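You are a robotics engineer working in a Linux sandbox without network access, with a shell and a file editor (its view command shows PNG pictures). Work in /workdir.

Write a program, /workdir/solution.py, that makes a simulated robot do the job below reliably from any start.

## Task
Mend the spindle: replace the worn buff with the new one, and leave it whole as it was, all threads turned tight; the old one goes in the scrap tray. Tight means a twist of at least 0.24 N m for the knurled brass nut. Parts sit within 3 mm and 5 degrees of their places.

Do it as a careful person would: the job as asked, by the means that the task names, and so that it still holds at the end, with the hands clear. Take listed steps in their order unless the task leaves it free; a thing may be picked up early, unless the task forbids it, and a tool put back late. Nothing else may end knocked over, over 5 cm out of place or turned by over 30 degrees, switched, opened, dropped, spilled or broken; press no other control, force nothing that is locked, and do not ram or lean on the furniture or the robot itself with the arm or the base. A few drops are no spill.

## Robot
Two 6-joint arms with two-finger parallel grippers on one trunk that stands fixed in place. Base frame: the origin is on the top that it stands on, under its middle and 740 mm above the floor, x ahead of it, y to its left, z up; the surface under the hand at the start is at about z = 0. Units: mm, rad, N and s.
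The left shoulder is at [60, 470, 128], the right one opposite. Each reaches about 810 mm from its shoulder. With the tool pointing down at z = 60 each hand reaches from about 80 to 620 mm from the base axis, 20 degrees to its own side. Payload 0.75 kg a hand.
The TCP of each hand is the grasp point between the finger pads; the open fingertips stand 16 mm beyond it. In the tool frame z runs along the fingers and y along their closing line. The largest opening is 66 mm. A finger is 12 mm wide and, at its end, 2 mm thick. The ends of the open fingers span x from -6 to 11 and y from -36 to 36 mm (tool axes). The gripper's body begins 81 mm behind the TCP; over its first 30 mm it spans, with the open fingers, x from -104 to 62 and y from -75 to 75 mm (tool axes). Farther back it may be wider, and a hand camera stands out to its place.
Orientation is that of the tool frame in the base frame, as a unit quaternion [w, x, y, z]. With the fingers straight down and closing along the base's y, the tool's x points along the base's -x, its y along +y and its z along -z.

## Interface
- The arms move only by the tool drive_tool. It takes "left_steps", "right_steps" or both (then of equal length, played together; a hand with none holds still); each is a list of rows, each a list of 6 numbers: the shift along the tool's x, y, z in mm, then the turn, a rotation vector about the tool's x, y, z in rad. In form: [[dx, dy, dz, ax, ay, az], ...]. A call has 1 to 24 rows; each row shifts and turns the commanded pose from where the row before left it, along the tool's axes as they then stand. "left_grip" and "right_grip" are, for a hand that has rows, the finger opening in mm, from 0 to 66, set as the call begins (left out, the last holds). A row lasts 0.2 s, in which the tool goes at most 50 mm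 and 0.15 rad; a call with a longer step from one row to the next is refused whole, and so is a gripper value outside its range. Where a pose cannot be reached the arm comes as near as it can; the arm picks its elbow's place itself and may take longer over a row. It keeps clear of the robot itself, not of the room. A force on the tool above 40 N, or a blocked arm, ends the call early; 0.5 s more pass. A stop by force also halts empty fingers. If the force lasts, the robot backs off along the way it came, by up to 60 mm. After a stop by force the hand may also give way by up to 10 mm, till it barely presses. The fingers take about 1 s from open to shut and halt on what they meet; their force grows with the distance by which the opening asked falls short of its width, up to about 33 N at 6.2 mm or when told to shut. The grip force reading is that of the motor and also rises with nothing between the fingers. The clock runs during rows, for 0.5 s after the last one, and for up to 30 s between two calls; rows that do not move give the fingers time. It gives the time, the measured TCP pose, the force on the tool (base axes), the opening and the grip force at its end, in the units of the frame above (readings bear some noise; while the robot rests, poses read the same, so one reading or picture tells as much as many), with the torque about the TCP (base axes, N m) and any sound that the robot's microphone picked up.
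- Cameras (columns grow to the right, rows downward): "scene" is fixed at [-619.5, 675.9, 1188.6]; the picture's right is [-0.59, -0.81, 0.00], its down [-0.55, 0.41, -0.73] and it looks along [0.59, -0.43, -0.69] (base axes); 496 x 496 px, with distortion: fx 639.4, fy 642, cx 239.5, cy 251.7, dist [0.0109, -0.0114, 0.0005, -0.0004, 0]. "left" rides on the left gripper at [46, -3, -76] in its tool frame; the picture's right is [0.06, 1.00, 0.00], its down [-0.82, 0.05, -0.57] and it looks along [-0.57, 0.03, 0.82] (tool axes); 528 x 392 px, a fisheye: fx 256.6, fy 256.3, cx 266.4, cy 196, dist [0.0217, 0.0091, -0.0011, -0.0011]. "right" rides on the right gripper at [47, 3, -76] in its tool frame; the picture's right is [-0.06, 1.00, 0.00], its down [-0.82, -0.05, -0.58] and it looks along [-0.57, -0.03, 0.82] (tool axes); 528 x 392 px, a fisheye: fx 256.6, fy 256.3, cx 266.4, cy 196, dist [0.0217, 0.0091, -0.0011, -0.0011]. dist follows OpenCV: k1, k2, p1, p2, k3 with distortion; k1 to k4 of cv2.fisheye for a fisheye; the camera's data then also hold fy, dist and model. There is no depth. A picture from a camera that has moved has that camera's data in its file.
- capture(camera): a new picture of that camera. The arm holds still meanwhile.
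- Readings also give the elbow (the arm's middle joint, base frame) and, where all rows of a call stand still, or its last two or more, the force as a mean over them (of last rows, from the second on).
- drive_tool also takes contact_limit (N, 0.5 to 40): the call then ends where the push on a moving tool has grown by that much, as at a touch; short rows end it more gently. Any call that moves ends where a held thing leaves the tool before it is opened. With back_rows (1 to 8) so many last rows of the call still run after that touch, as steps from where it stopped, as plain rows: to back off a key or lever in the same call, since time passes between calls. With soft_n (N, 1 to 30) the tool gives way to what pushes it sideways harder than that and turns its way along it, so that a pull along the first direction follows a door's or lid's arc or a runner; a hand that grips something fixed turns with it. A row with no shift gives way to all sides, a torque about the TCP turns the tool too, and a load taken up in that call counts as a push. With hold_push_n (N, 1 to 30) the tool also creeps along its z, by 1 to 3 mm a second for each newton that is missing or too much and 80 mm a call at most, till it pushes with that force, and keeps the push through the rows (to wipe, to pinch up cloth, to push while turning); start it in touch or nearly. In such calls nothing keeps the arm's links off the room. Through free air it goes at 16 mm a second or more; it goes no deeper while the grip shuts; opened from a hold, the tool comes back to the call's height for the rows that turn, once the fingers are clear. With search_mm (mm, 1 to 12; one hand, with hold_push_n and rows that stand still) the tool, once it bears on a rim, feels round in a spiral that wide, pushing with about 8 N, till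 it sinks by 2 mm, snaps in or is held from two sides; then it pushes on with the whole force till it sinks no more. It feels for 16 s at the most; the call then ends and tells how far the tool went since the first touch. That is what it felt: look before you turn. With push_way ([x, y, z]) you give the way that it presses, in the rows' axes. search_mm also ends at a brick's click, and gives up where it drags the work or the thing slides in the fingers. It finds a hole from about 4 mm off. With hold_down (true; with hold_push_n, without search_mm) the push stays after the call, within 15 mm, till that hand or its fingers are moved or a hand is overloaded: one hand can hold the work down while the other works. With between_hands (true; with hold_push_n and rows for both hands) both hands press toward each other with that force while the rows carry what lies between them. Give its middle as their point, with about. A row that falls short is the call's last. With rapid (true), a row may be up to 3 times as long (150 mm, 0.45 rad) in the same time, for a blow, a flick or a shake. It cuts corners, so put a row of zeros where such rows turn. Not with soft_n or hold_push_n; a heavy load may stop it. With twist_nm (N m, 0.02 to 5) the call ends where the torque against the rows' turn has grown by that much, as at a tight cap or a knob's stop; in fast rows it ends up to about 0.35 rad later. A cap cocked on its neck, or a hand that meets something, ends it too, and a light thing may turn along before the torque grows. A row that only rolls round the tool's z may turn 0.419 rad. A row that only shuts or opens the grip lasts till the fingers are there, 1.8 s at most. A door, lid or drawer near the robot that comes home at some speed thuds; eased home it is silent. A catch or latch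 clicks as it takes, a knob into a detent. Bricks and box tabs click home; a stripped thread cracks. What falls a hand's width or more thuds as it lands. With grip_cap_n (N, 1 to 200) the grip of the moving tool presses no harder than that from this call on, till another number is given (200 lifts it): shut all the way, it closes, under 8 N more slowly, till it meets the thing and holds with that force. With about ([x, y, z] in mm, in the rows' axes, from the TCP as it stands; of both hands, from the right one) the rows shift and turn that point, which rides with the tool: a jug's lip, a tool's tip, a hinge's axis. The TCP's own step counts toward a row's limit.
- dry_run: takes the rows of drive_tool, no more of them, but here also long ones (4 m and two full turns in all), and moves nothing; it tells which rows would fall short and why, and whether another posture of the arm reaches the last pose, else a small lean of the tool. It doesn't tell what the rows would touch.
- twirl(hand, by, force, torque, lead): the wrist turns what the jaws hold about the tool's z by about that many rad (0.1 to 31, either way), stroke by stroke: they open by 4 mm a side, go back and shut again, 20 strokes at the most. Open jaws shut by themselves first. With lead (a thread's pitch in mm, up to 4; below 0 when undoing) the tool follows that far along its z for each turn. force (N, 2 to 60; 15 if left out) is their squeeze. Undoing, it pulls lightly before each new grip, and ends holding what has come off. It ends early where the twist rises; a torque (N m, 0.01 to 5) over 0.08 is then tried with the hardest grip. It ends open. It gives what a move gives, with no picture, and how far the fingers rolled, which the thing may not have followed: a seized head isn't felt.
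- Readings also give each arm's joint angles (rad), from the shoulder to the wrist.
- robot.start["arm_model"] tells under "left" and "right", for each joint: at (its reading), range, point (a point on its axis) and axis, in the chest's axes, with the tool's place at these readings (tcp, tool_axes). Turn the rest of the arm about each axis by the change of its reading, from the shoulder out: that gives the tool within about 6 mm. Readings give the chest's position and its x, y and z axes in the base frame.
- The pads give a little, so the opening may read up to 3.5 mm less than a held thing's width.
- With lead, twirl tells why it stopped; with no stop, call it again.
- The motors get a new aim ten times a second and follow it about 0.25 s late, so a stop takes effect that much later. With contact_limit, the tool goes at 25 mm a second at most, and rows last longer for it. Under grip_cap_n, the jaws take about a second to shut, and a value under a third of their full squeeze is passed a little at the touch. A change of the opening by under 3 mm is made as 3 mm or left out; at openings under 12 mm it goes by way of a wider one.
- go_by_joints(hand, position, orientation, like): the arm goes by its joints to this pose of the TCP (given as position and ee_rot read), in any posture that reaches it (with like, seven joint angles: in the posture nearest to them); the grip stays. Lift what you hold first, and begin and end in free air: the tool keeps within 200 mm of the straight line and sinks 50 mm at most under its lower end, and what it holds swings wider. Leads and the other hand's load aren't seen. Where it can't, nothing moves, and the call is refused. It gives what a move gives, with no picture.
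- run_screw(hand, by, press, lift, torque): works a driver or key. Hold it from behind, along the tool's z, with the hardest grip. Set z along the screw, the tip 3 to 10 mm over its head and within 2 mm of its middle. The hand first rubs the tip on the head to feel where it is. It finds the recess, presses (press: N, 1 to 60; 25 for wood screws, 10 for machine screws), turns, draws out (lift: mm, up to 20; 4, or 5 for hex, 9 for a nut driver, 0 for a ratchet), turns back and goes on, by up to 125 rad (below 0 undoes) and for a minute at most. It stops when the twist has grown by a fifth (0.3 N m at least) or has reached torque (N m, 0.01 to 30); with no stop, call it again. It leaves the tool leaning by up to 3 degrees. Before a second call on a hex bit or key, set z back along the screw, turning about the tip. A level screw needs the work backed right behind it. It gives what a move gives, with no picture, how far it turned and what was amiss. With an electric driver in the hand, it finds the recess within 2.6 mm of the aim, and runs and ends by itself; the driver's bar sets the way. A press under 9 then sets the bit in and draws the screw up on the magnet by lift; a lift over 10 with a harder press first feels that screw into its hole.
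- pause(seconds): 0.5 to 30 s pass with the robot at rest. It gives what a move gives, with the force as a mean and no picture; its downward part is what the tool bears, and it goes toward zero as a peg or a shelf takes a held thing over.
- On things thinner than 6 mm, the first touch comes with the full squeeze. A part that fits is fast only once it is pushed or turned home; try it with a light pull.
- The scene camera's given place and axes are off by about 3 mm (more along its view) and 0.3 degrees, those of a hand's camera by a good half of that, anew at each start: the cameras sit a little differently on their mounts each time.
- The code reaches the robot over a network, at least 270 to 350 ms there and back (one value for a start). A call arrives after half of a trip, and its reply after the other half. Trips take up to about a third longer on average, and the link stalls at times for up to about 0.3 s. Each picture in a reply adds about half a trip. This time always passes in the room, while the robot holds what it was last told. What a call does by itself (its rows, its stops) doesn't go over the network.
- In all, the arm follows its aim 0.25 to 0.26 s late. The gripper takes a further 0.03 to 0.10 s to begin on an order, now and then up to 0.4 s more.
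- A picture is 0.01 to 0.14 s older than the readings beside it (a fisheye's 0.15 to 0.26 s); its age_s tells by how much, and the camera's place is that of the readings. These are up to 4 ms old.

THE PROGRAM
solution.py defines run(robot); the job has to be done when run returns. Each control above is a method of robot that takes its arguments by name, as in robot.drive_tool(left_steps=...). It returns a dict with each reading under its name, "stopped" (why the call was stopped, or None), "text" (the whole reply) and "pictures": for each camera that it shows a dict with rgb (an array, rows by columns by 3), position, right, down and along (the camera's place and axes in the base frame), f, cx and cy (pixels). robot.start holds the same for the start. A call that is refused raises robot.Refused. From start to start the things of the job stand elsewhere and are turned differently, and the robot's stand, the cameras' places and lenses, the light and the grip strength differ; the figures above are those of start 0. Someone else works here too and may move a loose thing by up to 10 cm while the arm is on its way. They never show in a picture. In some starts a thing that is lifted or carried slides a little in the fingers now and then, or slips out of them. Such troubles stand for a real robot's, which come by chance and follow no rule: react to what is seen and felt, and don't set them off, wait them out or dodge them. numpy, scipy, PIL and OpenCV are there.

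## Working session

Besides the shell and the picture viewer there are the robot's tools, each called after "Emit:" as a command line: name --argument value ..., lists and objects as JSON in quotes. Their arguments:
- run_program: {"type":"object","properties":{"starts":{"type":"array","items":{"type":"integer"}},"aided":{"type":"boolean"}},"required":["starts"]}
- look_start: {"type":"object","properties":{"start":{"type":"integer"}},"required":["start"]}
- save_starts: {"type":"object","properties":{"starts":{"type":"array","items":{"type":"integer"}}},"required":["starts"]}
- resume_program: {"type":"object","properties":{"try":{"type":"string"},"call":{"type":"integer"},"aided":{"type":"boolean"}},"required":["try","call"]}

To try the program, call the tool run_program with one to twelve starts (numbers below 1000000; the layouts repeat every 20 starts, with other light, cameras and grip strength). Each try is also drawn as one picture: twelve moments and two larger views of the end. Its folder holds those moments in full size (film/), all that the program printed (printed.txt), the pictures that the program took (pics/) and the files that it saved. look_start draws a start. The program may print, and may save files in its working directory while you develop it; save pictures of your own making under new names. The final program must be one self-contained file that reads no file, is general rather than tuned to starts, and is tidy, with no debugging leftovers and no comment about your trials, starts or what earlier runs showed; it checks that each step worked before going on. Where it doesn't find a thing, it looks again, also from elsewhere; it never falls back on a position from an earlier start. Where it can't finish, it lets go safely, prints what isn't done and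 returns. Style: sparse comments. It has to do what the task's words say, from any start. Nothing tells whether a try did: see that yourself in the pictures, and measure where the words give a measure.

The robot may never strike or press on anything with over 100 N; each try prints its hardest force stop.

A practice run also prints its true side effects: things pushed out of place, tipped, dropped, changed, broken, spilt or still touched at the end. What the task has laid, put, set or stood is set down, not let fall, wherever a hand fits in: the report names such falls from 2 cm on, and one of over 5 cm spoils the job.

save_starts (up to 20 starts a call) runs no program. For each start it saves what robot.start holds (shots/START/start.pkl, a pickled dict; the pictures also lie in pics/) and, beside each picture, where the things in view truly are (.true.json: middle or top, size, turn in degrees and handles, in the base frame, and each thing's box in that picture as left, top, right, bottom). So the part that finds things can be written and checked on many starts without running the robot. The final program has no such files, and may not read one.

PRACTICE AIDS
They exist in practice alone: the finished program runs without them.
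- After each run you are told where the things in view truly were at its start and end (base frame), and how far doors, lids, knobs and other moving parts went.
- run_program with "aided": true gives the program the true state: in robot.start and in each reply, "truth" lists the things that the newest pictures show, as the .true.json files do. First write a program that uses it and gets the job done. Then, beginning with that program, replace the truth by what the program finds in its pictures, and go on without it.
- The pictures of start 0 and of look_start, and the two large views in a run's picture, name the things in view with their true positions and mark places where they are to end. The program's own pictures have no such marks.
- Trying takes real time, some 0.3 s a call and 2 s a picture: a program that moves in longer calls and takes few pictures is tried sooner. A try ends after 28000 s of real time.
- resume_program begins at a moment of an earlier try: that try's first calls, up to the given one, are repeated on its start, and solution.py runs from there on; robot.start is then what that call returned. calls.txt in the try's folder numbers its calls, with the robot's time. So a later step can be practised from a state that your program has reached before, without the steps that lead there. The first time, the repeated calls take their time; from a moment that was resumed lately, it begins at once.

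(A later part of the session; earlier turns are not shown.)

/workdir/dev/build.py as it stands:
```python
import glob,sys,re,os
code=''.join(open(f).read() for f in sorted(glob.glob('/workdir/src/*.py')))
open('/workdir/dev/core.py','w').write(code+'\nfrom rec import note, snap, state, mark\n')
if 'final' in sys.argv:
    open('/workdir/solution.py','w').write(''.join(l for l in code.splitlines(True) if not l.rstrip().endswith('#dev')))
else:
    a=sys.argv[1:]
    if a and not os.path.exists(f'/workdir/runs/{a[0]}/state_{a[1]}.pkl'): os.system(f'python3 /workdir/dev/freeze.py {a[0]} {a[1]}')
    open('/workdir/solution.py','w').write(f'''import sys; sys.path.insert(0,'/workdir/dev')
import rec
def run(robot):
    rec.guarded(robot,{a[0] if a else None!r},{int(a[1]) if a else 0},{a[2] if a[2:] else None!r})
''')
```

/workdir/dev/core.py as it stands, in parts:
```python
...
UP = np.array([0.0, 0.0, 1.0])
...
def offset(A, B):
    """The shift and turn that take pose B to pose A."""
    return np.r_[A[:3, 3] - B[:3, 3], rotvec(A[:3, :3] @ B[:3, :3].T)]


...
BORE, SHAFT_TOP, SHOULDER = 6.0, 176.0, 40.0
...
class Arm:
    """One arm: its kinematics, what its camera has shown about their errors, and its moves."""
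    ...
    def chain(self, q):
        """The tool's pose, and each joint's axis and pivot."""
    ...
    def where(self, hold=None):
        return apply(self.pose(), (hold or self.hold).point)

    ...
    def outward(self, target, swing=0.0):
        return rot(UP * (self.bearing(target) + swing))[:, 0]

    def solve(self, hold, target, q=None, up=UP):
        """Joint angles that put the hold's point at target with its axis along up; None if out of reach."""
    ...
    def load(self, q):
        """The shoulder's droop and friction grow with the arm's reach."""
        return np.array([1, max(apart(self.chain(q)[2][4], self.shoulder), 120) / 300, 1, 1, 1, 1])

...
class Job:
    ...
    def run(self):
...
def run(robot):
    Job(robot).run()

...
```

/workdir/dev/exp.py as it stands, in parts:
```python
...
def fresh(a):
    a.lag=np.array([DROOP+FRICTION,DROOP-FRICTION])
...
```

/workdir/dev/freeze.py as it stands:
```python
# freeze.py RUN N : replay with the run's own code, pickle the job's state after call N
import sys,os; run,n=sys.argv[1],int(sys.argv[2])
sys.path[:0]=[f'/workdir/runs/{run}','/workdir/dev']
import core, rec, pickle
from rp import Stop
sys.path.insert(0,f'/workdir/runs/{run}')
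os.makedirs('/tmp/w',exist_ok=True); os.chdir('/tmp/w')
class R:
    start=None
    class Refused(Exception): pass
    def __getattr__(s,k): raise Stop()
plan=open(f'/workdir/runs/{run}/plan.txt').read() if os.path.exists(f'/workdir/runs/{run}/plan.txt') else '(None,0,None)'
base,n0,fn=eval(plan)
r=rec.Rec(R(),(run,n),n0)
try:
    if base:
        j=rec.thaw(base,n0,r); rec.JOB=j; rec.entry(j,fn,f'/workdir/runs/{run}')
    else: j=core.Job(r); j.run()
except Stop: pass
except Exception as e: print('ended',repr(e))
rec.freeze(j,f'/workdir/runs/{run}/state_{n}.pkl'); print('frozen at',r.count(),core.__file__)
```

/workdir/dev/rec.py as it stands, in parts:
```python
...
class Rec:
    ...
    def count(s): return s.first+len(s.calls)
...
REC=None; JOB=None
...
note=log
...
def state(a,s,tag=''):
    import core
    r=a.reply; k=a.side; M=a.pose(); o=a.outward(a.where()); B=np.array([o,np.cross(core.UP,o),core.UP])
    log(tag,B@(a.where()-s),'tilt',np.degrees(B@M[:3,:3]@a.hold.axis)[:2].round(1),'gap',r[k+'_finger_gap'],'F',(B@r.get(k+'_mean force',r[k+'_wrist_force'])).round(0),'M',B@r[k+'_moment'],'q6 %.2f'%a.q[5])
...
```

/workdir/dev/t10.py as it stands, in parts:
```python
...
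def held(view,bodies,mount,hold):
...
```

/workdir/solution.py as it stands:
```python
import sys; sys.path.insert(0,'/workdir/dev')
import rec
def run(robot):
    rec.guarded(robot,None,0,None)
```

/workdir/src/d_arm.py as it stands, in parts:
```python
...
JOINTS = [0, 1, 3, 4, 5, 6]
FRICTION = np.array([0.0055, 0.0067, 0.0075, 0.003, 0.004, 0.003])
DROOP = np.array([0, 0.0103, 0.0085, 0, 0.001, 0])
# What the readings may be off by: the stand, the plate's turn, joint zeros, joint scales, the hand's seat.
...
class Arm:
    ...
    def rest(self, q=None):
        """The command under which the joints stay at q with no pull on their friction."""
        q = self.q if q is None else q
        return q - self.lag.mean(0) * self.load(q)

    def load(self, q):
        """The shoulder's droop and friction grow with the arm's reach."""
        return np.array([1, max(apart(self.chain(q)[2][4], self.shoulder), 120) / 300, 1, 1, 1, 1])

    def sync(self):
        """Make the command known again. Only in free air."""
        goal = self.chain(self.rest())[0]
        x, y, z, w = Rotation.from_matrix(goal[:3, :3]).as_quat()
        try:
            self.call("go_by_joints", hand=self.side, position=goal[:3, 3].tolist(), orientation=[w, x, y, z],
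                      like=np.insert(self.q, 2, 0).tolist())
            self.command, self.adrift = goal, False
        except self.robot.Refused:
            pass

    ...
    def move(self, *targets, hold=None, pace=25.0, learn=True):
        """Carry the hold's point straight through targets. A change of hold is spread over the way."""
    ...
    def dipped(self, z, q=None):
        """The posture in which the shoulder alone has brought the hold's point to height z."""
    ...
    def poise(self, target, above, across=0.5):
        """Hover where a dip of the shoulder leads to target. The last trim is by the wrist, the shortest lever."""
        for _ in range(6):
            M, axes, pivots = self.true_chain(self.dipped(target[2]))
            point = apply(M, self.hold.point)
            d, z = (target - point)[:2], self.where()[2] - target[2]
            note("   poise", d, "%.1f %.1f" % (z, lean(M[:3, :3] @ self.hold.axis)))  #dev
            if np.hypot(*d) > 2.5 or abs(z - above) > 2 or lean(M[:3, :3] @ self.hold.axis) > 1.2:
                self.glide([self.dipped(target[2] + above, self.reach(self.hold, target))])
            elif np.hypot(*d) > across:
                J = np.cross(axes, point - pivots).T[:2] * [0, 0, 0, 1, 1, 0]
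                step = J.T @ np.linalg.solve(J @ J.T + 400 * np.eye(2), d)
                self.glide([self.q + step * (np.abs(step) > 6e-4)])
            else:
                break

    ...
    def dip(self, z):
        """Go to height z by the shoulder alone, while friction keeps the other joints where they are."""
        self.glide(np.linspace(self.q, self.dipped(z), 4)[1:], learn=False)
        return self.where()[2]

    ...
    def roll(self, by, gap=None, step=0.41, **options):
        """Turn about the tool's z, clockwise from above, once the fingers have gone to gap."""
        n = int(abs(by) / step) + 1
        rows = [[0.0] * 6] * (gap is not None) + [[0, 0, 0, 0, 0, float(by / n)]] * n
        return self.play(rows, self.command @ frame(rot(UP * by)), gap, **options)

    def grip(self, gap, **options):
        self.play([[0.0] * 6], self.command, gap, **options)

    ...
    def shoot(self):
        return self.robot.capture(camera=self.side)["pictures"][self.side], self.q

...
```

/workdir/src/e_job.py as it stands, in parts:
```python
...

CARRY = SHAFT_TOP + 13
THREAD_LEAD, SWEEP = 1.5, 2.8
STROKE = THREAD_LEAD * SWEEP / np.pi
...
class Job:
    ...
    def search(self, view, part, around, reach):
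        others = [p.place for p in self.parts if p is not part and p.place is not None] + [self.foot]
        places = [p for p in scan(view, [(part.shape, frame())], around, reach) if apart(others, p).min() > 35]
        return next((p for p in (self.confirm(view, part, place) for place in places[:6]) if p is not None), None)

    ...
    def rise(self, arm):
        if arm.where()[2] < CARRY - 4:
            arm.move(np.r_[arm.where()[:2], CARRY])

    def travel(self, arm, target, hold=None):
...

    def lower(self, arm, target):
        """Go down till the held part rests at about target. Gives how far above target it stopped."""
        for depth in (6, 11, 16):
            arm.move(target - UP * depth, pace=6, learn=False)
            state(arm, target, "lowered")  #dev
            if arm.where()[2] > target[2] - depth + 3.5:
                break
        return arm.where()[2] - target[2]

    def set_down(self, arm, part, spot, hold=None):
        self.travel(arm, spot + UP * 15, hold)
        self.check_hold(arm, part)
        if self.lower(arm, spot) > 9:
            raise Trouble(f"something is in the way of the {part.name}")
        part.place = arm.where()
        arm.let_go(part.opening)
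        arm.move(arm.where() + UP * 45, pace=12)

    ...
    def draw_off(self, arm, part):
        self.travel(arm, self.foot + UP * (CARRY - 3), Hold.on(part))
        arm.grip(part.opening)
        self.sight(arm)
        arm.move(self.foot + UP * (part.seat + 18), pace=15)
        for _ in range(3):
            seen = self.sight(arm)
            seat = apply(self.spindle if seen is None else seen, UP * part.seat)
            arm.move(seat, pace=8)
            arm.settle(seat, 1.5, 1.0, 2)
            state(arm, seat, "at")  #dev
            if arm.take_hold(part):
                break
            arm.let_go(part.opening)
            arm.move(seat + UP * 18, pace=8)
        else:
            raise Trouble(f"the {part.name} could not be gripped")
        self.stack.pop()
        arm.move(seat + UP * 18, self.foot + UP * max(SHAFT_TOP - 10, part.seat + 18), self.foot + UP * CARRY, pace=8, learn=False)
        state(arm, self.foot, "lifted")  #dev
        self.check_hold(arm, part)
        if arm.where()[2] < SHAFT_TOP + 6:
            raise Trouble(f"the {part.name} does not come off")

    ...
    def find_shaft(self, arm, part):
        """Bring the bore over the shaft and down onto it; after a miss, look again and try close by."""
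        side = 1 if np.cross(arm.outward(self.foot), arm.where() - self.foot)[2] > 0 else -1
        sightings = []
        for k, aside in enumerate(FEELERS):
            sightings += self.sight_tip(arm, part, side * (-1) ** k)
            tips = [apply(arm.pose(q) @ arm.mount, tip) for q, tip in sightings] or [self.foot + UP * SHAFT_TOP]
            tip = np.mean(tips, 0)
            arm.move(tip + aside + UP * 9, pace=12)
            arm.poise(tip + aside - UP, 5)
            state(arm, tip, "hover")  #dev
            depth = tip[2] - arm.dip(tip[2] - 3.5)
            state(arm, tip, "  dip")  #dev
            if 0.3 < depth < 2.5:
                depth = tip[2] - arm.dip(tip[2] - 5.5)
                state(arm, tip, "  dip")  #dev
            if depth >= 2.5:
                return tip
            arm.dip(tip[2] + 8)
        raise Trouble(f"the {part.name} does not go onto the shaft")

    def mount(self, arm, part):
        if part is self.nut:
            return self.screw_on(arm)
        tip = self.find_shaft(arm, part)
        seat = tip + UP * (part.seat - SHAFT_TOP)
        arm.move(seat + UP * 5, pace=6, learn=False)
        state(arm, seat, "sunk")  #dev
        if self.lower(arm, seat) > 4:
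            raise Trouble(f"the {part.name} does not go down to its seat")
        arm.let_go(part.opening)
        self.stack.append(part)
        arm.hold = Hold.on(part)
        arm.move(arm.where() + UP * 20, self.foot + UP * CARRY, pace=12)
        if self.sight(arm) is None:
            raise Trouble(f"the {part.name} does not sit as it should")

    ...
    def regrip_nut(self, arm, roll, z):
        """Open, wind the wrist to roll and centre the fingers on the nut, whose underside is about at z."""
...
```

```bash
cd /workdir && for s in 3 6; do sed -n '/== worn buff/,$p' runs/017_start$s/trace.txt | cut -c1-235 | sed 's/ q6.*//'; done
```

```text
[153 322s] == worn buff scrap
[157 334s] sight 0.85/779 [10.63 -8.35  2.2 ] q45 [-0.    1.77] 8
[159 339s] sight 0.75/780 [ 2.86  0.37 -0.62] q45 [-0.    0.62] 0
[161 342s] sight 0.85/699 [-0.35 -0.65  1.92] q45 [-0.01  1.39] 0
[164 347s] sight 0.82/173 [ 0.62  0.91 -0.25] q45 [0.   0.86] 0
[166 351s] sight 0.82/456 [ 0.2  -0.38  0.05] q45 [0.   0.48] 0
[167 354s] at [-0.04 -1.03  0.08] tilt [ 0.1 -0.1] gap 62.0 F [-2.  1.  0.] M [ 0.05 -0.03  0.01]
[169 361s] lifted [ -0.87   0.12 179.33] tilt [ 1.1 -0.1] gap 36.3 F [ 1.  1. -2.] M [ 0.03  0.1  -0.03]
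[170 361s] held worn buff 0.76/263 [1.29 0.   2.8 ] [-0.   -0.42  0.  ] gap 36.3
[170 361s] FAILED Trouble('the worn buff does not come off') [('run', 1257), ('run', 896), ('finish', 900), ('bring', 912), ('draw_off', 1156)]
[142 302s] == worn buff scrap
[147 317s] sight 0.82/783 [-0.41 -5.94  0.31] q45 [-0.04  1.64] 0
[149 321s] sight 0.75/788 [ 2.22 -2.82  1.08] q45 [0.   0.53] 8
[151 325s] sight 0.83/703 [-0.64 -1.08  1.31] q45 [-0.04  1.25] 0
[154 330s] sight 0.84/162 [-0.56 -0.04  0.93] q45 [0.   0.72] 0
[156 334s] sight 0.83/487 [-0.45 -2.36 -0.7 ] q45 [-0.01  0.35] 0
[158 339s] at [-0.37  0.05 -0.28] tilt [-0.  0.] gap 61.9 F [-1.  0.  2.] M [-0.06 -0.08  0.02]
[160 346s] lifted [ -2.26  -1.21 179.61] tilt [1.2 0.2] gap 36.4 F [ 1. -0. -2.] M [0.04 0.01 0.03]
[161 346s] held worn buff 0.71/250 [-3.44 -0.    0.6 ] [ 0.09  0.47 -0.08] gap 36.4
[161 346s] FAILED Trouble('the worn buff does not come off') [('run', 1257), ('run', 896), ('finish', 900), ('bring', 912), ('draw_off', 1156)]
```

```bash
cd /workdir && grep -n -o '^[0-9]* \|brush [^;]*;' runs/017_start17/truth.txt | cut -d: -f2- | paste -sd' ' | sed 's/;/\n/g' | awk '{k=$(NF-3)$(NF-2)$(NF-1); if(k!=p)print; p=k}' | cut -c1-120; grep -B6 -A4 '#' runs/017_start6/trace.txt | cut -c1-200
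cat > dev/lagdata.py <<'E'
import sys,os,pickle; RUN=sys.argv[1]
sys.path[:0]=[f'/workdir/runs/{RUN}','/workdir/dev']
import core, rec; from core import *
os.chdir('/tmp/w'); D=[]
class R:
    start=None
    class Refused(Exception): pass
g0=Arm.glide; s0=Arm.send; LAST={}
def send(self,c,**k): LAST['c']=c; return s0(self,c,**k)
def glide(self,path,learn=True):
    q0=self.q.copy(); way=np.zeros(6); last=self.q
    for q in path:
        way=np.where(np.abs(q-last)>4e-4,np.sign(q-last),way); last=q
    ok=g0(self,path,learn); M,ax,pv=self.chain(self.q)
    h=lambda p:(p-self.shoulder)@self.outward(M[:3,3])
    D.append(dict(run=RUN,side=self.side,n=rec.REC.count(),way=way,lag=self.q-LAST['c'][-2],miss=self.q-last,h=(h(pv[2]),h(pv[4]),h(M[:3,3])),mv=last-q0,held=self.held.name if self.held else None,learn=learn,ok=ok,z=self.where()[2],rows=len(path),q=self.q))
    return ok
Arm.glide=glide; Arm.send=send; rec.freeze=lambda *a:0
r=rec.Rec(R(),(RUN,9999))
try: core.run(r)
except Exception as e: pass
pickle.dump(D,open(f'/tmp/w/lag_{RUN}.pkl','wb'))
E
for s in 3 6 17; do python3 dev/lagdata.py 017_start$s & done; wait
cat > dev/t18.py <<'E'
import pickle,glob,numpy as np
np.set_printoptions(suppress=True,precision=1,linewidth=200)
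D=[d for f in glob.glob('/tmp/w/lag_*.pkl') for d in pickle.load(open(f,'rb'))]
D=[d for d in D if d['ok'] and (d['learn'] or d['z']>178)]
names=['nut','flange','burnisher','spacer','brush','buff']
for j in (1,2,4,0):
  for w in (-1,1):
    S=[d for d in D if d['way'][j]==w and abs(d['mv'][j])>.02]
    A=np.array([[1,d['h'][0]/100,(d['h'][1]-d['h'][0])/100,(d['h'][2]-d['h'][1])/100]+[(n in (d['held'] or ''))*d['h'][2]/400 for n in names] for d in S]); y=np.array([d['lag'][j]*1e3 for d in S])
    c=np.linalg.solve(A.T@A+.05*np.eye(10),A.T@y); r=y-A@c
    print(j,w,len(S),c,'sd %.1f'%r.std(),'by arm',[round(float(np.mean([x for x,d in zip(r,S) if (d['run'],d['side'])==k])),1) for k in sorted({(d['run'],d['side']) for d in S})],'miss now %.1f %.1f'%(np.mean([d['miss'][j]*1e3 for d in S]),np.std([d['miss'][j]*1e3 for d in S])))
E
python3 dev/t18.py
```

```text
3  brush [310, -50, 88] t0
 169  brush [310, -50, 201] t1
 171  brush [88, -214, 31] t1
 176  brush [89, -207, 16] t0
 228  brush [44, -127, 16] t0
[95 208s] lifted [ -1.28   0.66 188.11] tilt [ 0.3 -0.1] gap 36.0 F [-3.  0. -3.] M [-0.04 -0.01  0.02] q6 0.00
[96 208s] held burnisher 0.73/240 [-2.01  0.09  1.27] [-0.01 -1.75  0.  ] gap 36.0
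[96 208s] == held
[96 208s] spot [180. 230.   0.] room 18
[98 213s] held burnisher 0.74/240 [-0.14  0.2   0.15] [-0.3  -0.19  0.1 ] gap 36.0
[99 217s] lowered [ 2.72 -0.33 -2.59] tilt [-0.5  0.1] gap 35.7 F [0. 1. 1.] M [-0.04 -0.07 -0.03] q6 0.01
[100 218s]   # drive_tool stopped in row 4 (left hand): the force on the tool passed its limit at 40 N (the readings []
[100 218s] lowered [ 5.81  0.1  -3.17] tilt [-1.4 -0.1] gap 36.4 F [-1.  1.  4.] M [0.15 0.05 0.07] q6 0.01
[104 224s] confirm burnisher 0.98/296 wood 1.00 [ 0.09 -0.63  3.28] z 0.1 tilt 0.1
[104 224s] == spacer park
[109 233s] sight 0.78/617 [ 0.34 -0.76 -1.04] q45 [-0.03  1.18] 0
1 -1 76 [7.3 7.9 2.7 1.9 0.  5.1 4.1 2.2 4.1 0.4] sd 4.3 by arm [0.0, -0.7, 1.3, 5.1, -1.4, -0.2] miss now 0.2 6.0
1 1 73 [-6.4  2.8  3.8 -0.  -2.1  1.1  1.3 -3.3  1.2  0.9] sd 3.6 by arm [0.9, -1.6, 1.2, 1.7, -0.8, -0.5] miss now -0.2 4.2
2 -1 80 [13.6  0.1  1.3 -0.8  4.9  2.2  1.1  2.8  2.4  3.6] sd 4.5 by arm [-0.7, 0.6, -1.4, -0.5, 0.8, 2.9] miss now 1.0 4.8
2 1 95 [-15.   -1.    6.6  -0.5   3.7   4.    2.7  -1.6   7.3   4.4] sd 4.5 by arm [-0.1, 0.7, -2.1, -2.3, 1.6, 2.7] miss now 0.4 5.4
4 -1 93 [11.6  0.2 -2.5  3.5 -0.4 -0.6 -2.1 10.5  2.4 -2.7] sd 4.0 by arm [-1.4, 1.2, -0.1, -2.4, 0.6, -3.1] miss now 1.5 4.3
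4 1 82 [-11.    0.2   2.8   2.3  -0.3  -1.8  -1.   -0.5   1.1  -0.7] sd 3.8 by arm [-2.1, -0.8, 2.3, 3.6, -0.8, -2.3] miss now 1.0 3.8
0 -1 40 [11.8 -0.7 -1.9 -1.2  0.  -7.5 -0.7 -6.7 -1.4 -2. ] sd 4.4 by arm [2.1, -3.8, 2.4, 1.6, -1.3, 0.0] miss now -0.5 4.6
0 1 28 [-3.9  1.3 -0.4  0.8 -2.  -0.2 -2.   1.7  4.2  0.8] sd 2.6 by arm [-0.1, -0.9, 1.2, -1.2, -1.2, 3.9] miss now 1.1 3.1awk: cmd. line:1: (FILENAME=- FNR=63) fatal: attempt to access field -3
```

```bash
cd /workdir
python3 - <<'E'
p='src/d_arm.py'; s=open(p).read()
s=s.replace('''FRICTION = np.array([0.0055, 0.0067, 0.0075, 0.003, 0.004, 0.003])
DROOP = np.array([0, 0.0103, 0.0085, 0, 0.001, 0])''','''FRICTION = np.array([0.0055, 0.0056, 0.007, 0.003, 0.003, 0.003])
DROOP = np.array([0, 0.0098, 0.01, 0, 0.0015, 0])''')
a=s.index("    def load(self, q):"); b=s.index("    def sync(self):")
s=s[:a]+'''    def load(self, q):
        """Droop and friction grow with the arm's reach and with what it carries."""
        M, _, pivots = self.chain(q)
        elbow, wrist, hand = (np.vstack([pivots[[2, 4]], M[:3, 3]]) - self.shoulder) @ self.outward(pivots[4])
        weight = 1.15 if self.held and self.held.radius > 20 else 1.0
        return np.array([1, weight * max(0.5, 1 + elbow / 190 + (hand - wrist) / 800), weight, 1, 1, 1])

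'''+s[b:]
open(p,'w').write(s)
p='src/e_job.py'; s=open(p).read()
s=s.replace("CARRY = SHAFT_TOP + 13","CARRY = SHAFT_TOP + 16")
s=s.replace('''        if arm.where()[2] < CARRY - 4:
            arm.move(np.r_[arm.where()[:2], CARRY])
''','''        for _ in range(3):
            if arm.where()[2] < CARRY - 5:
                arm.move(np.r_[arm.where()[:2], CARRY])
''')
a=s.index("    def lower(self"); b=s.index("    def set_down(self")
s=s[:a]+'''    def lower(self, arm, target):
        """Go down till the held part is at target or rests. Gives how far above target it stopped."""
        for depth in (0, 1.5, 3):
            arm.move(target - UP * depth, pace=5, learn=False)
            state(arm, target, "lowered")  #dev
            if arm.where()[2] < target[2] + 1.5:
                break
        return arm.where()[2] - target[2]

'''+s[b:]
s=s.replace('''        arm.move(seat + UP * 5, pace=6, learn=False)
        state(arm, seat, "sunk")  #dev
        if self.lower(arm, seat) > 4:''','''        if self.lower(arm, seat) > 5:''')
s=s.replace('''        state(arm, self.foot, "lifted")  #dev
''','''        state(arm, self.foot, "lifted")  #dev
        self.rise(arm)
''')
s=s.replace("            arm.move(tip + aside + UP * 9, pace=12)\n            arm.poise(tip + aside - UP, 5)","            arm.move(tip + aside + UP * 11, pace=12)\n            arm.poise(tip + aside - UP, 6)")
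s=s.replace("abs(z - above) > 2 or","abs(z - above) > 2.5 or")
open(p,'w').write(s)
p='src/d_arm.py'; s=open(p).read(); s=s.replace("abs(z - above) > 2 or","abs(z - above) > 2.5 or"); open(p,'w').write(s)
E
cat >> dev/exp.py <<'E'
import rec
def tn():
    t=[t for t in rec.REC.truth if 'nut' in t['name']]
    return {k:t[0][k] for k in t[0] if k not in ('name','size','box')} if t else None
def nut1(j):
    a=j.left; nut=j.nut; fresh(a)
    tip=j.find_shaft(a,nut)
    a.dip(tip[2]-6); state(a,tip,'pressed')
    a.roll(SWEEP); state(a,j.foot,'half turn')
    z=172
    for k in range(9):
        z=j.regrip_nut(a,-SWEEP,z); note(tn()); 
        a.grip(0,grip_cap_n=8)
        if k<2: a.send([a.rest(a.dipped(a.where()[2]-3))])
        ok=a.roll(2*SWEEP,twist_nm=.2); state(a,j.foot,'stroke %d'%k); z-=STROKE
        if not ok or z<161: break
    j.regrip_nut(a,-1,max(z,162)); note(tn())
E
grep -n '== ' runs/017_start3/trace.txt | head -3; ls runs/017_start3/state*; python3 -c "
import pickle;s,c=pickle.load(open('/workdir/runs/017_start3/calls.pkl','rb'));print([t for t in s['truth'] if 'nut' in t['name']])"
```

```text
16:[38 75s] == nut park
35:[77 170s] == held
40:[84 183s] == flange park
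runs/017_start3/state_101.pkl
runs/017_start3/state_111.pkl
runs/017_start3/state_119.pkl
runs/017_start3/state_129.pkl
runs/017_start3/state_136.pkl
runs/017_start3/state_146.pkl
runs/017_start3/state_153.pkl
runs/017_start3/state_38.pkl
runs/017_start3/state_77.pkl
runs/017_start3/state_84.pkl
runs/017_start3/state_94.pkl
[{'name': 'knurled brass nut', 'centre': [260.0, 100.0, 170.0], 'size': [36.0, 36.0, 16.0], 'yaw': -90.0, 'tilt': 0, 'foot_top_z': [162.0, 178.0]}]
```

```bash
cd /workdir && python3 dev/build.py 017_start3 77 nut1; sed -n 16,35p runs/017_start3/trace.txt | cut -c1-140
```

```text
[38 75s] == nut park
[42 84s] sight 0.89/659 [ 0.19  0.3  -0.3 ] q45 [0.03 1.56] 0
[45 89s] nut 0.96 [ -0.15  -0.11 161.87] hand [ 0.69 -1.85  1.34] exp 162.0
[47 96s] stroke [  3.93  -0.78 163.41] tilt [-1.   0.1] gap 32.8 F [ 4. -0. -0.] M [-0.1   0.   -0.13] q6 2.79
[49 100s] nut 0.92 [ -0.25   0.12 163.16] hand [ 0.35 -1.41  0.06] exp 163.2
[52 108s] stroke [  1.54  -0.36 164.8 ] tilt [-0.6  0.2] gap 32.8 F [1. 0. 0.] M [-0.28 -0.04 -0.1 ] q6 2.81
[54 113s] nut 0.88 [ -0.56   0.11 164.73] hand [ 1.05 -0.44 -0.12] exp 164.5
[55 117s] stroke [  0.92  -0.39 165.61] tilt [-0.4  0.1] gap 32.8 F [ 2. -0.  4.] M [-0.26  0.12 -0.08] q6 2.81
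[57 122s] nut 0.90 [  0.34   0.34 166.07] hand [ 0.57 -0.82 -0.76] exp 166.1
[58 127s] stroke [  1.67  -0.47 166.22] tilt [-0.8  0.1] gap 32.8 F [ 2. -0.  4.] M [-0.02  0.03 -0.06] q6 2.80
[60 131s] nut 0.92 [ -0.18   0.01 167.78] hand [ 0.6  -1.07 -2.07] exp 167.4
[62 137s] stroke [ -0.04   0.04 169.8 ] tilt [-0.2  0.2] gap 32.8 F [-3. -0.  1.] M [-0.16 -0.11 -0.05] q6 2.81
[63 140s]   pulled [ -0.02   0.08 169.9 ] tilt [0.1 0.3] gap 32.8 F [-1. -1. -8.] M [ 0.2  -0.2   0.06] q6 2.82
[66 145s] nut 0.96 [ -0.49   0.85 169.21] hand [ 0.35 -1.13  0.68] exp 169.1
[67 149s] stroke [  0.61  -0.45 171.29] tilt [-0.1  0.4] gap 32.6 F [1. 0. 2.] M [-0.28  0.04 -0.05] q6 2.79
[68 152s]   pulled [  0.54  -0.36 171.39] tilt [0.2 0.4] gap 32.6 F [ -0.   0. -11.] M [ 0.17 -0.17  0.01] q6 2.79
[71 157s] nut 0.90 [ -0.71  -0.21 171.15] hand [ 0.52 -0.24  0.33] exp 170.5
[72 162s] stroke [  1.28  -0.86 172.08] tilt [0.  0.6] gap 32.8 F [ 3. -0.  3.] M [-0.05  0.06 -0.04] q6 2.79
[77 170s] held nut 0.93/87 [-1.87  0.   -0.3 ] [ 0.68 -0.41 -0.  ] gap 32.8
[77 170s] == held
```

Emit:
resume_program --try "017_start3" --call 77 --aided true

```text
start 3: the program ran to its end; ended at 284 s after 49 calls; force stops 0; side effects: none; picture: runs/018_start3/film.png
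truly, at the start (base frame, mm): buff middle [171.0, 326.0, 16.0], turned -114.0 degrees; round horsehair brush middle [260.0, 100.0, 88.0], turned -90.0 degrees; spindle spacer middle [260.0, 100.0, 112.0], turned -90.0 degrees; felt burnisher middle [260.0, 100.0, 134.0], turned -90.0 degrees; clamping flange middle [260.0, 100.0, 155.0], turned -90.0 degrees; knurled brass nut middle [260.0, 100.0, 170.0], turned -90.0 degrees; worn buff middle [260.0, 100.0, 56.0], turned -90.0 degrees; scrap tray top [270.0, -230.0, 4.0], turned -90.0 degrees; leaflet middle [452.0, 461.0, 133.0], turned -105.0 degrees; scrap tray middle [270.0, -230.0, 18.0], turned -90.0 degrees
truly, at the end (base frame, mm): buff middle [131.0, 182.0, 16.0], turned -139.0 degrees; round horsehair brush middle [260.0, 100.0, 88.0], turned -90.0 degrees; spindle spacer middle [260.0, 100.0, 112.0], turned -90.0 degrees; felt burnisher middle [260.0, 100.0, 134.0], turned -90.0 degrees; clamping flange middle [260.0, 100.0, 155.0], turned -90.0 degrees; knurled brass nut middle [260.0, 100.0, 170.0], turned 131.0 degrees; worn buff middle [260.0, 100.0, 56.0], turned -90.0 degrees; scrap tray top [270.0, -230.0, 4.0], turned -90.0 degrees; scrap tray middle [270.0, -230.0, 18.0], turned -90.0 degrees; leaflet middle [452.0, 461.0, 133.0], turned -105.0 degrees
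```

```bash
cd /workdir && cut -c1-190 runs/018_start3/trace.txt
```

```text
[79 173s] held nut 0.99/84 [ 0.49 -0.08  1.07] [0.18 3.37 0.04] gap 32.8
[79 173s] sight 0.86/696 [ 0.28 -0.07  0.16] q45 [0.02 1.59] 0
[79 173s] tip 0.92 [-0.06 -0.48  0.  ] [  0.05  -0.51 176.14]
[80 176s]    poise [-1.47  0.35] 10.8 1.8
[81 178s]    poise [0.88 1.52] 5.4 0.1
[82 180s]    poise [-0.98 -0.11] 5.2 0.6
[83 182s]    poise [-0.41  0.23] 5.3 0.3
[83 182s] hover [-0.22  0.25  4.32] tilt [-0.7 -0.4] gap 32.8 F [ 2. -0. -1.] M [0.02 0.02 0.03] q6 0.00
[84 184s]   dip [-0.43 -0.34 -1.98] tilt [ 0.4 -0.2] gap 32.8 F [-2. -1. -1.] M [ 0.02 -0.01  0.05] q6 0.00
[85 186s]   dip [-0.23 -0.14 -3.9 ] tilt [ 0.7 -0.2] gap 32.8 F [0. 1. 3.] M [-0.1   0.   -0.06] q6 0.00
[86 188s] pressed [-0.17 -0.19 -3.9 ] tilt [ 0.8 -0.2] gap 32.8 F [0. 1. 1.] M [-0.19 -0.04 -0.02] q6 0.00
[87 191s] half turn [  0.53  -0.21 171.83] tilt [-5.6 -3. ] gap 32.8 F [ 3.  0. -0.] M [-0.33 -0.14  0.06] q6 -2.78
[89 195s] nut 0.88 [ -0.42   0.03 171.61] hand [1.13 0.52 0.96] exp 172.0
[90 197s] {'centre': [260.0, 100.0, 180.0], 'yaw': -19.0, 'tilt': 0, 'foot_top_z': [172.0, 188.0]}
[93 205s] stroke 0 [  1.32   0.42 170.71] tilt [-0.3 -0.2] gap 33.0 F [ 0. -1. -0.] M [0.01 0.02 0.07] q6 -2.79
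[95 209s] nut 0.91 [ -0.12   0.55 169.94] hand [-0.2  -0.25  0.75] exp 170.3
[95 209s] {'centre': [260.0, 100.0, 178.0], 'yaw': 26.0, 'tilt': 0, 'foot_top_z': [170.0, 186.0]}
[98 217s] stroke 1 [  1.34   0.33 170.19] tilt [-0.1 -0. ] gap 33.0 F [-1.  0.  1.] M [-0.06  0.08  0.07] q6 -2.80
[100 221s] nut 0.85 [ -0.14  -0.01 168.4 ] hand [ 0.74 -1.2   1.79] exp 168.6
[101 224s] {'centre': [260.0, 100.0, 177.0], 'yaw': 71.0, 'tilt': 0, 'foot_top_z': [169.0, 185.0]}
[103 230s] stroke 2 [  0.22  -0.15 168.31] tilt [-0.2 -0.3] gap 33.0 F [-0. -1. -0.] M [0.02 0.   0.07] q6 -2.81
[105 234s] nut 0.90 [ -0.06  -0.1  166.74] hand [-0.69 -0.33  1.76] exp 167.1
[106 236s] {'centre': [260.0, 100.0, 175.0], 'yaw': 115.0, 'tilt': 0, 'foot_top_z': [167.0, 183.0]}
[108 242s] stroke 3 [  0.27  -0.13 165.59] tilt [ 0.1 -0.2] gap 33.0 F [2. 1. 0.] M [0.08 0.04 0.06] q6 -2.81
[110 246s] nut 0.90 [  0.2    0.4  165.29] hand [-0.38 -0.44  0.81] exp 165.4
[110 246s] {'centre': [260.0, 100.0, 173.0], 'yaw': 160.0, 'tilt': 0, 'foot_top_z': [165.0, 181.0]}
[112 253s] stroke 4 [  1.07   0.06 165.79] tilt [-0.1 -0.2] gap 33.0 F [1. 0. 0.] M [0.01 0.   0.07] q6 -2.79
[114 257s] nut 0.90 [ -0.14  -0.2  163.55] hand [0.29 0.03 2.66] exp 163.9
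[115 260s] {'centre': [260.0, 100.0, 172.0], 'yaw': -154.0, 'tilt': 0, 'foot_top_z': [164.0, 180.0]}
[117 266s] stroke 5 [  0.87   0.07 163.8 ] tilt [-0.2 -0.3] gap 33.0 F [ 1.  1. -0.] M [0.06 0.04 0.06] q6 -2.81
[119 270s] nut 0.94 [ -0.25  -0.06 162.29] hand [-0.07 -0.1   1.49] exp 162.2
[120 272s] {'centre': [260.0, 100.0, 170.0], 'yaw': -110.0, 'tilt': 0, 'foot_top_z': [162.0, 178.0]}
[122 278s]   # drive_tool stopped in row 10 (left hand): the torque grew by the amount asked; the commanded pose is  []
[122 278s] stroke 6 [ -4.37   2.1  161.6 ] tilt [ 1.3 -0.4] gap 34.3 F [-6. -0. -1.] M [-0.01 -0.04 -0.05] q6 -0.57
[124 280s] nut 0.90 [  0.    -0.33 161.84] hand [ 0.53  3.27 -0.15] exp 162.0
[126 284s] {'centre': [260.0, 100.0, 170.0], 'yaw': 131.0, 'tilt': 0, 'foot_top_z': [162.0, 178.0]}
[126 284s] END
```

```bash
cd /workdir && cat >> dev/exp.py <<'E'
def nut2(j):
    a=j.left
    a.grip(0,grip_cap_n=200); state(a,j.foot,'grip'); note(a.reply['left_gripper_force'])
    for sgn,n in ((-1,14),(1,30)):
      for k in range(n):
        a.roll(sgn*.02); m=a.reply['left_moment'][2]; q=a.q[5]; txt=''
        if k%2: a.shoot(); txt=tn()['yaw']
        note(k,'Mz',m,'q6 %.3f'%q,'lag %.3f'%offset(a.command,a.chain(a.q)[0])[5],'gap',a.gap,txt)
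E
python3 dev/build.py 018_start3 126 nut2
```

```text
(no output)
```

Emit:
resume_program --try "018_start3" --call 126 --aided true

```text
start 3: the program ran to its end; ended at 344 s after 67 calls; force stops 0; side effects: wp nut is still touched; picture: runs/019_start3/film.png
truly, at the start (base frame, mm): buff middle [171.0, 326.0, 16.0], turned -114.0 degrees; round horsehair brush middle [260.0, 100.0, 88.0], turned -90.0 degrees; spindle spacer middle [260.0, 100.0, 112.0], turned -90.0 degrees; felt burnisher middle [260.0, 100.0, 134.0], turned -90.0 degrees; clamping flange middle [260.0, 100.0, 155.0], turned -90.0 degrees; knurled brass nut middle [260.0, 100.0, 170.0], turned -90.0 degrees; worn buff middle [260.0, 100.0, 56.0], turned -90.0 degrees; scrap tray top [270.0, -230.0, 4.0], turned -90.0 degrees; leaflet middle [452.0, 461.0, 133.0], turned -105.0 degrees; scrap tray middle [270.0, -230.0, 18.0], turned -90.0 degrees
truly, at the end (base frame, mm): buff middle [131.0, 182.0, 16.0], turned -139.0 degrees; round horsehair brush middle [260.0, 100.0, 88.0], turned -91.0 degrees; spindle spacer middle [260.0, 100.0, 112.0], turned -92.0 degrees; felt burnisher middle [260.0, 100.0, 134.0], turned -94.0 degrees; clamping flange middle [260.0, 100.0, 155.0], turned -95.0 degrees; knurled brass nut middle [260.0, 100.0, 170.0], turned 125.0 degrees; worn buff middle [260.0, 100.0, 56.0], turned -91.0 degrees; scrap tray top [270.0, -230.0, 4.0], turned -90.0 degrees; scrap tray middle [270.0, -230.0, 18.0], turned -90.0 degrees; leaflet middle [452.0, 461.0, 133.0], turned -105.0 degrees
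```

```bash
cd /workdir && cut -c1-190 runs/019_start3/trace.txt
```

```text
[127 285s] grip [ -0.61   1.47 165.18] tilt [ 0.1 -1.7] gap 35.2 F [-3. -0. -2.] M [0.03 0.17 0.  ] q6 1.86
[127 285s] 33.1
[128 286s] 0 Mz -0.25 q6 1.866 lag -0.833 gap 35.2 
[130 287s] 1 Mz -0.27 q6 1.889 lag -0.836 gap 35.2 133.0
[131 289s] 2 Mz -0.27 q6 1.904 lag -0.831 gap 35.2 
[133 290s] 3 Mz -0.24 q6 1.931 lag -0.838 gap 35.2 136.0
[134 291s] 4 Mz -0.21 q6 1.948 lag -0.835 gap 35.2 
[136 292s] 5 Mz -0.23 q6 1.966 lag -0.833 gap 35.2 138.0
[137 294s] 6 Mz -0.27 q6 1.988 lag -0.835 gap 35.2 
[139 295s] 7 Mz -0.21 q6 2.008 lag -0.836 gap 35.2 140.0
[140 297s] 8 Mz -0.17 q6 2.028 lag -0.836 gap 35.2 
[142 298s] 9 Mz -0.23 q6 2.047 lag -0.835 gap 35.2 142.0
[143 299s] 10 Mz -0.18 q6 2.065 lag -0.832 gap 35.2 
[145 300s] 11 Mz -0.14 q6 2.091 lag -0.839 gap 35.2 145.0
[146 302s] 12 Mz -0.15 q6 2.107 lag -0.835 gap 35.2 
[148 303s] 13 Mz -0.15 q6 2.125 lag -0.833 gap 35.2 147.0
[149 305s] 0 Mz 0.18 q6 2.128 lag -0.856 gap 35.2 
[151 306s] 1 Mz 0.18 q6 2.110 lag -0.858 gap 35.2 146.0
[152 307s] 2 Mz 0.18 q6 2.087 lag -0.855 gap 35.2 
[154 308s] 3 Mz 0.18 q6 2.073 lag -0.861 gap 35.2 143.0
[155 310s] 4 Mz 0.17 q6 2.048 lag -0.856 gap 35.2 
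[157 311s] 5 Mz 0.21 q6 2.027 lag -0.856 gap 35.2 141.0
[158 313s] 6 Mz 0.16 q6 2.013 lag -0.862 gap 35.2 
[160 314s] 7 Mz 0.2 q6 1.989 lag -0.858 gap 35.2 139.0
[161 315s] 8 Mz 0.23 q6 1.973 lag -0.862 gap 35.2 
[163 316s] 9 Mz 0.23 q6 1.953 lag -0.862 gap 35.2 137.0
[164 318s] 10 Mz 0.24 q6 1.931 lag -0.860 gap 35.2 
[166 319s] 11 Mz 0.31 q6 1.916 lag -0.865 gap 35.2 135.0
[167 321s] 12 Mz 0.3 q6 1.894 lag -0.863 gap 35.2 
[169 322s] 13 Mz 0.31 q6 1.881 lag -0.870 gap 35.2 133.0
[170 324s] 14 Mz 0.31 q6 1.850 lag -0.859 gap 35.2 
[172 324s] 15 Mz 0.37 q6 1.833 lag -0.862 gap 35.2 130.0
[173 326s] 16 Mz 0.44 q6 1.820 lag -0.870 gap 35.2 
[175 327s] 17 Mz 0.42 q6 1.799 lag -0.868 gap 35.2 129.0
[176 329s] 18 Mz 0.4 q6 1.778 lag -0.867 gap 35.2 
[178 330s] 19 Mz 0.4 q6 1.759 lag -0.868 gap 35.2 128.0
[179 331s] 20 Mz 0.38 q6 1.738 lag -0.866 gap 35.2 
[181 332s] 21 Mz 0.38 q6 1.719 lag -0.867 gap 35.2 127.0
[182 334s] 22 Mz 0.4 q6 1.700 lag -0.868 gap 35.2 
[184 335s] 23 Mz 0.32 q6 1.680 lag -0.867 gap 35.2 126.0
[185 337s] 24 Mz 0.31 q6 1.653 lag -0.860 gap 35.2 
[187 338s] 25 Mz 0.31 q6 1.637 lag -0.864 gap 35.2 126.0
[188 339s] 26 Mz 0.3 q6 1.612 lag -0.858 gap 35.2 
[190 340s] 27 Mz 0.27 q6 1.595 lag -0.862 gap 35.0 125.0
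[191 342s] 28 Mz 0.27 q6 1.577 lag -0.864 gap 35.0 
[193 343s] 29 Mz 0.27 q6 1.554 lag -0.861 gap 34.8 125.0
[193 343s] END
```

```bash
cd /workdir && cat >> dev/exp.py <<'E'
def nut3(j):
    a=j.left
    for sgn,n in ((1,40),(-1,16)):
      for k in range(n):
        a.roll(sgn*.04); m=a.reply['left_moment'][2]; q=a.q[5]; txt=''
        if k%2: a.shoot(); txt=tn()['yaw']
        note(k,'Mz',m,'q6 %.3f'%q,'gap',a.gap,txt)
E
python3 dev/build.py 019_start3 193 nut3
```

```text
(no output)
```

Emit:
resume_program --try "019_start3" --call 193 --aided true

```text
start 3: the program ran to its end; ended at 419 s after 84 calls; force stops 0; side effects: wp nut is still touched; picture: runs/020_start3/film.png
truly, at the start (base frame, mm): buff middle [171.0, 326.0, 16.0], turned -114.0 degrees; round horsehair brush middle [260.0, 100.0, 88.0], turned -90.0 degrees; spindle spacer middle [260.0, 100.0, 112.0], turned -90.0 degrees; felt burnisher middle [260.0, 100.0, 134.0], turned -90.0 degrees; clamping flange middle [260.0, 100.0, 155.0], turned -90.0 degrees; knurled brass nut middle [260.0, 100.0, 170.0], turned -90.0 degrees; worn buff middle [260.0, 100.0, 56.0], turned -90.0 degrees; scrap tray top [270.0, -230.0, 4.0], turned -90.0 degrees; leaflet middle [452.0, 461.0, 133.0], turned -105.0 degrees; scrap tray middle [270.0, -230.0, 18.0], turned -90.0 degrees
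truly, at the end (base frame, mm): buff middle [131.0, 182.0, 16.0], turned -139.0 degrees; round horsehair brush middle [260.0, 100.0, 88.0], turned -93.0 degrees; spindle spacer middle [260.0, 100.0, 112.0], turned -96.0 degrees; felt burnisher middle [260.0, 100.0, 134.0], turned -100.0 degrees; clamping flange middle [260.0, 100.0, 155.0], turned -102.0 degrees; knurled brass nut middle [260.0, 100.0, 170.0], turned 89.0 degrees; worn buff middle [260.0, 100.0, 56.0], turned -91.0 degrees; scrap tray top [270.0, -230.0, 4.0], turned -90.0 degrees; scrap tray middle [270.0, -230.0, 18.0], turned -90.0 degrees; leaflet middle [452.0, 461.0, 133.0], turned -105.0 degrees
```

```bash
cd /workdir && cut -d']' -f2- runs/020_start3/trace.txt | cut -c1-190 | paste - - | column -t
```

```text
bash: column: command not found
```

```bash
cd /workdir && cut -d']' -f2- runs/020_start3/trace.txt | cut -c1-190 | paste - - 
```

```text
 0 Mz -0.02 q6 1.505 gap 34.3 	 1 Mz 0.02 q6 1.463 gap 33.7 125.0
 2 Mz 0.08 q6 1.428 gap 33.2 	 3 Mz 0.09 q6 1.389 gap 33.0 125.0
 4 Mz 0.23 q6 1.356 gap 32.8 	 5 Mz 0.42 q6 1.317 gap 32.8 125.0
 6 Mz 0.59 q6 1.280 gap 32.8 	 7 Mz 0.7 q6 1.244 gap 32.8 123.0
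 8 Mz 0.78 q6 1.208 gap 32.8 	 9 Mz 0.75 q6 1.166 gap 33.0 121.0
 10 Mz 0.68 q6 1.128 gap 33.2 	 11 Mz 0.71 q6 1.084 gap 33.4 120.0
 12 Mz 0.7 q6 1.043 gap 33.7 	 13 Mz 0.71 q6 1.009 gap 33.9 119.0
 14 Mz 0.67 q6 0.971 gap 34.1 	 15 Mz 0.68 q6 0.928 gap 34.1 118.0
 16 Mz 0.7 q6 0.890 gap 34.3 	 17 Mz 0.23 q6 0.832 gap 34.1 117.0
 18 Mz 0.31 q6 0.794 gap 33.4 	 19 Mz 0.36 q6 0.753 gap 33.0 116.0
 20 Mz 0.45 q6 0.712 gap 32.6 	 21 Mz 0.48 q6 0.677 gap 32.1 116.0
 22 Mz 0.57 q6 0.639 gap 31.9 	 23 Mz 0.6 q6 0.608 gap 31.7 116.0
 24 Mz 0.59 q6 0.563 gap 31.5 	 25 Mz 0.66 q6 0.522 gap 31.2 115.0
 26 Mz 0.18 q6 0.468 gap 31.2 	 27 Mz 0.19 q6 0.430 gap 31.0 110.0
 28 Mz 0.2 q6 0.388 gap 30.8 	 29 Mz 0.13 q6 0.352 gap 30.8 105.0
 30 Mz 0.46 q6 0.322 gap 30.8 	 31 Mz 0.17 q6 0.270 gap 30.8 100.0
 32 Mz 0.12 q6 0.228 gap 30.8 	 33 Mz 0.11 q6 0.188 gap 30.8 95.0
 34 Mz 0.13 q6 0.146 gap 30.8 	 35 Mz 0.26 q6 0.114 gap 30.6 91.0
 36 Mz 0.32 q6 0.073 gap 30.6 	 37 Mz 0.36 q6 0.038 gap 30.6 86.0
 38 Mz 0.59 q6 -0.001 gap 30.6 	 39 Mz 0.62 q6 -0.033 gap 30.6 83.0
 0 Mz -0.21 q6 -0.033 gap 30.8 	 1 Mz -0.3 q6 0.008 gap 31.0 83.0
 2 Mz -0.45 q6 0.042 gap 31.0 	 3 Mz -0.37 q6 0.079 gap 31.2 83.0
 4 Mz -0.53 q6 0.119 gap 31.5 	 5 Mz -0.23 q6 0.166 gap 31.2 84.0
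 6 Mz -0.3 q6 0.207 gap 30.6 	 7 Mz -0.3 q6 0.242 gap 30.1 84.0
 8 Mz -0.35 q6 0.289 gap 29.7 	 9 Mz -0.36 q6 0.317 gap 29.7 84.0
 10 Mz -0.36 q6 0.360 gap 29.3 	 11 Mz -0.51 q6 0.398 gap 29.3 86.0
 12 Mz -0.52 q6 0.436 gap 29.0 	 13 Mz -0.62 q6 0.468 gap 28.8 87.0
 14 Mz -0.59 q6 0.513 gap 28.8 	 15 Mz -0.45 q6 0.554 gap 28.6 89.0
 END	
```

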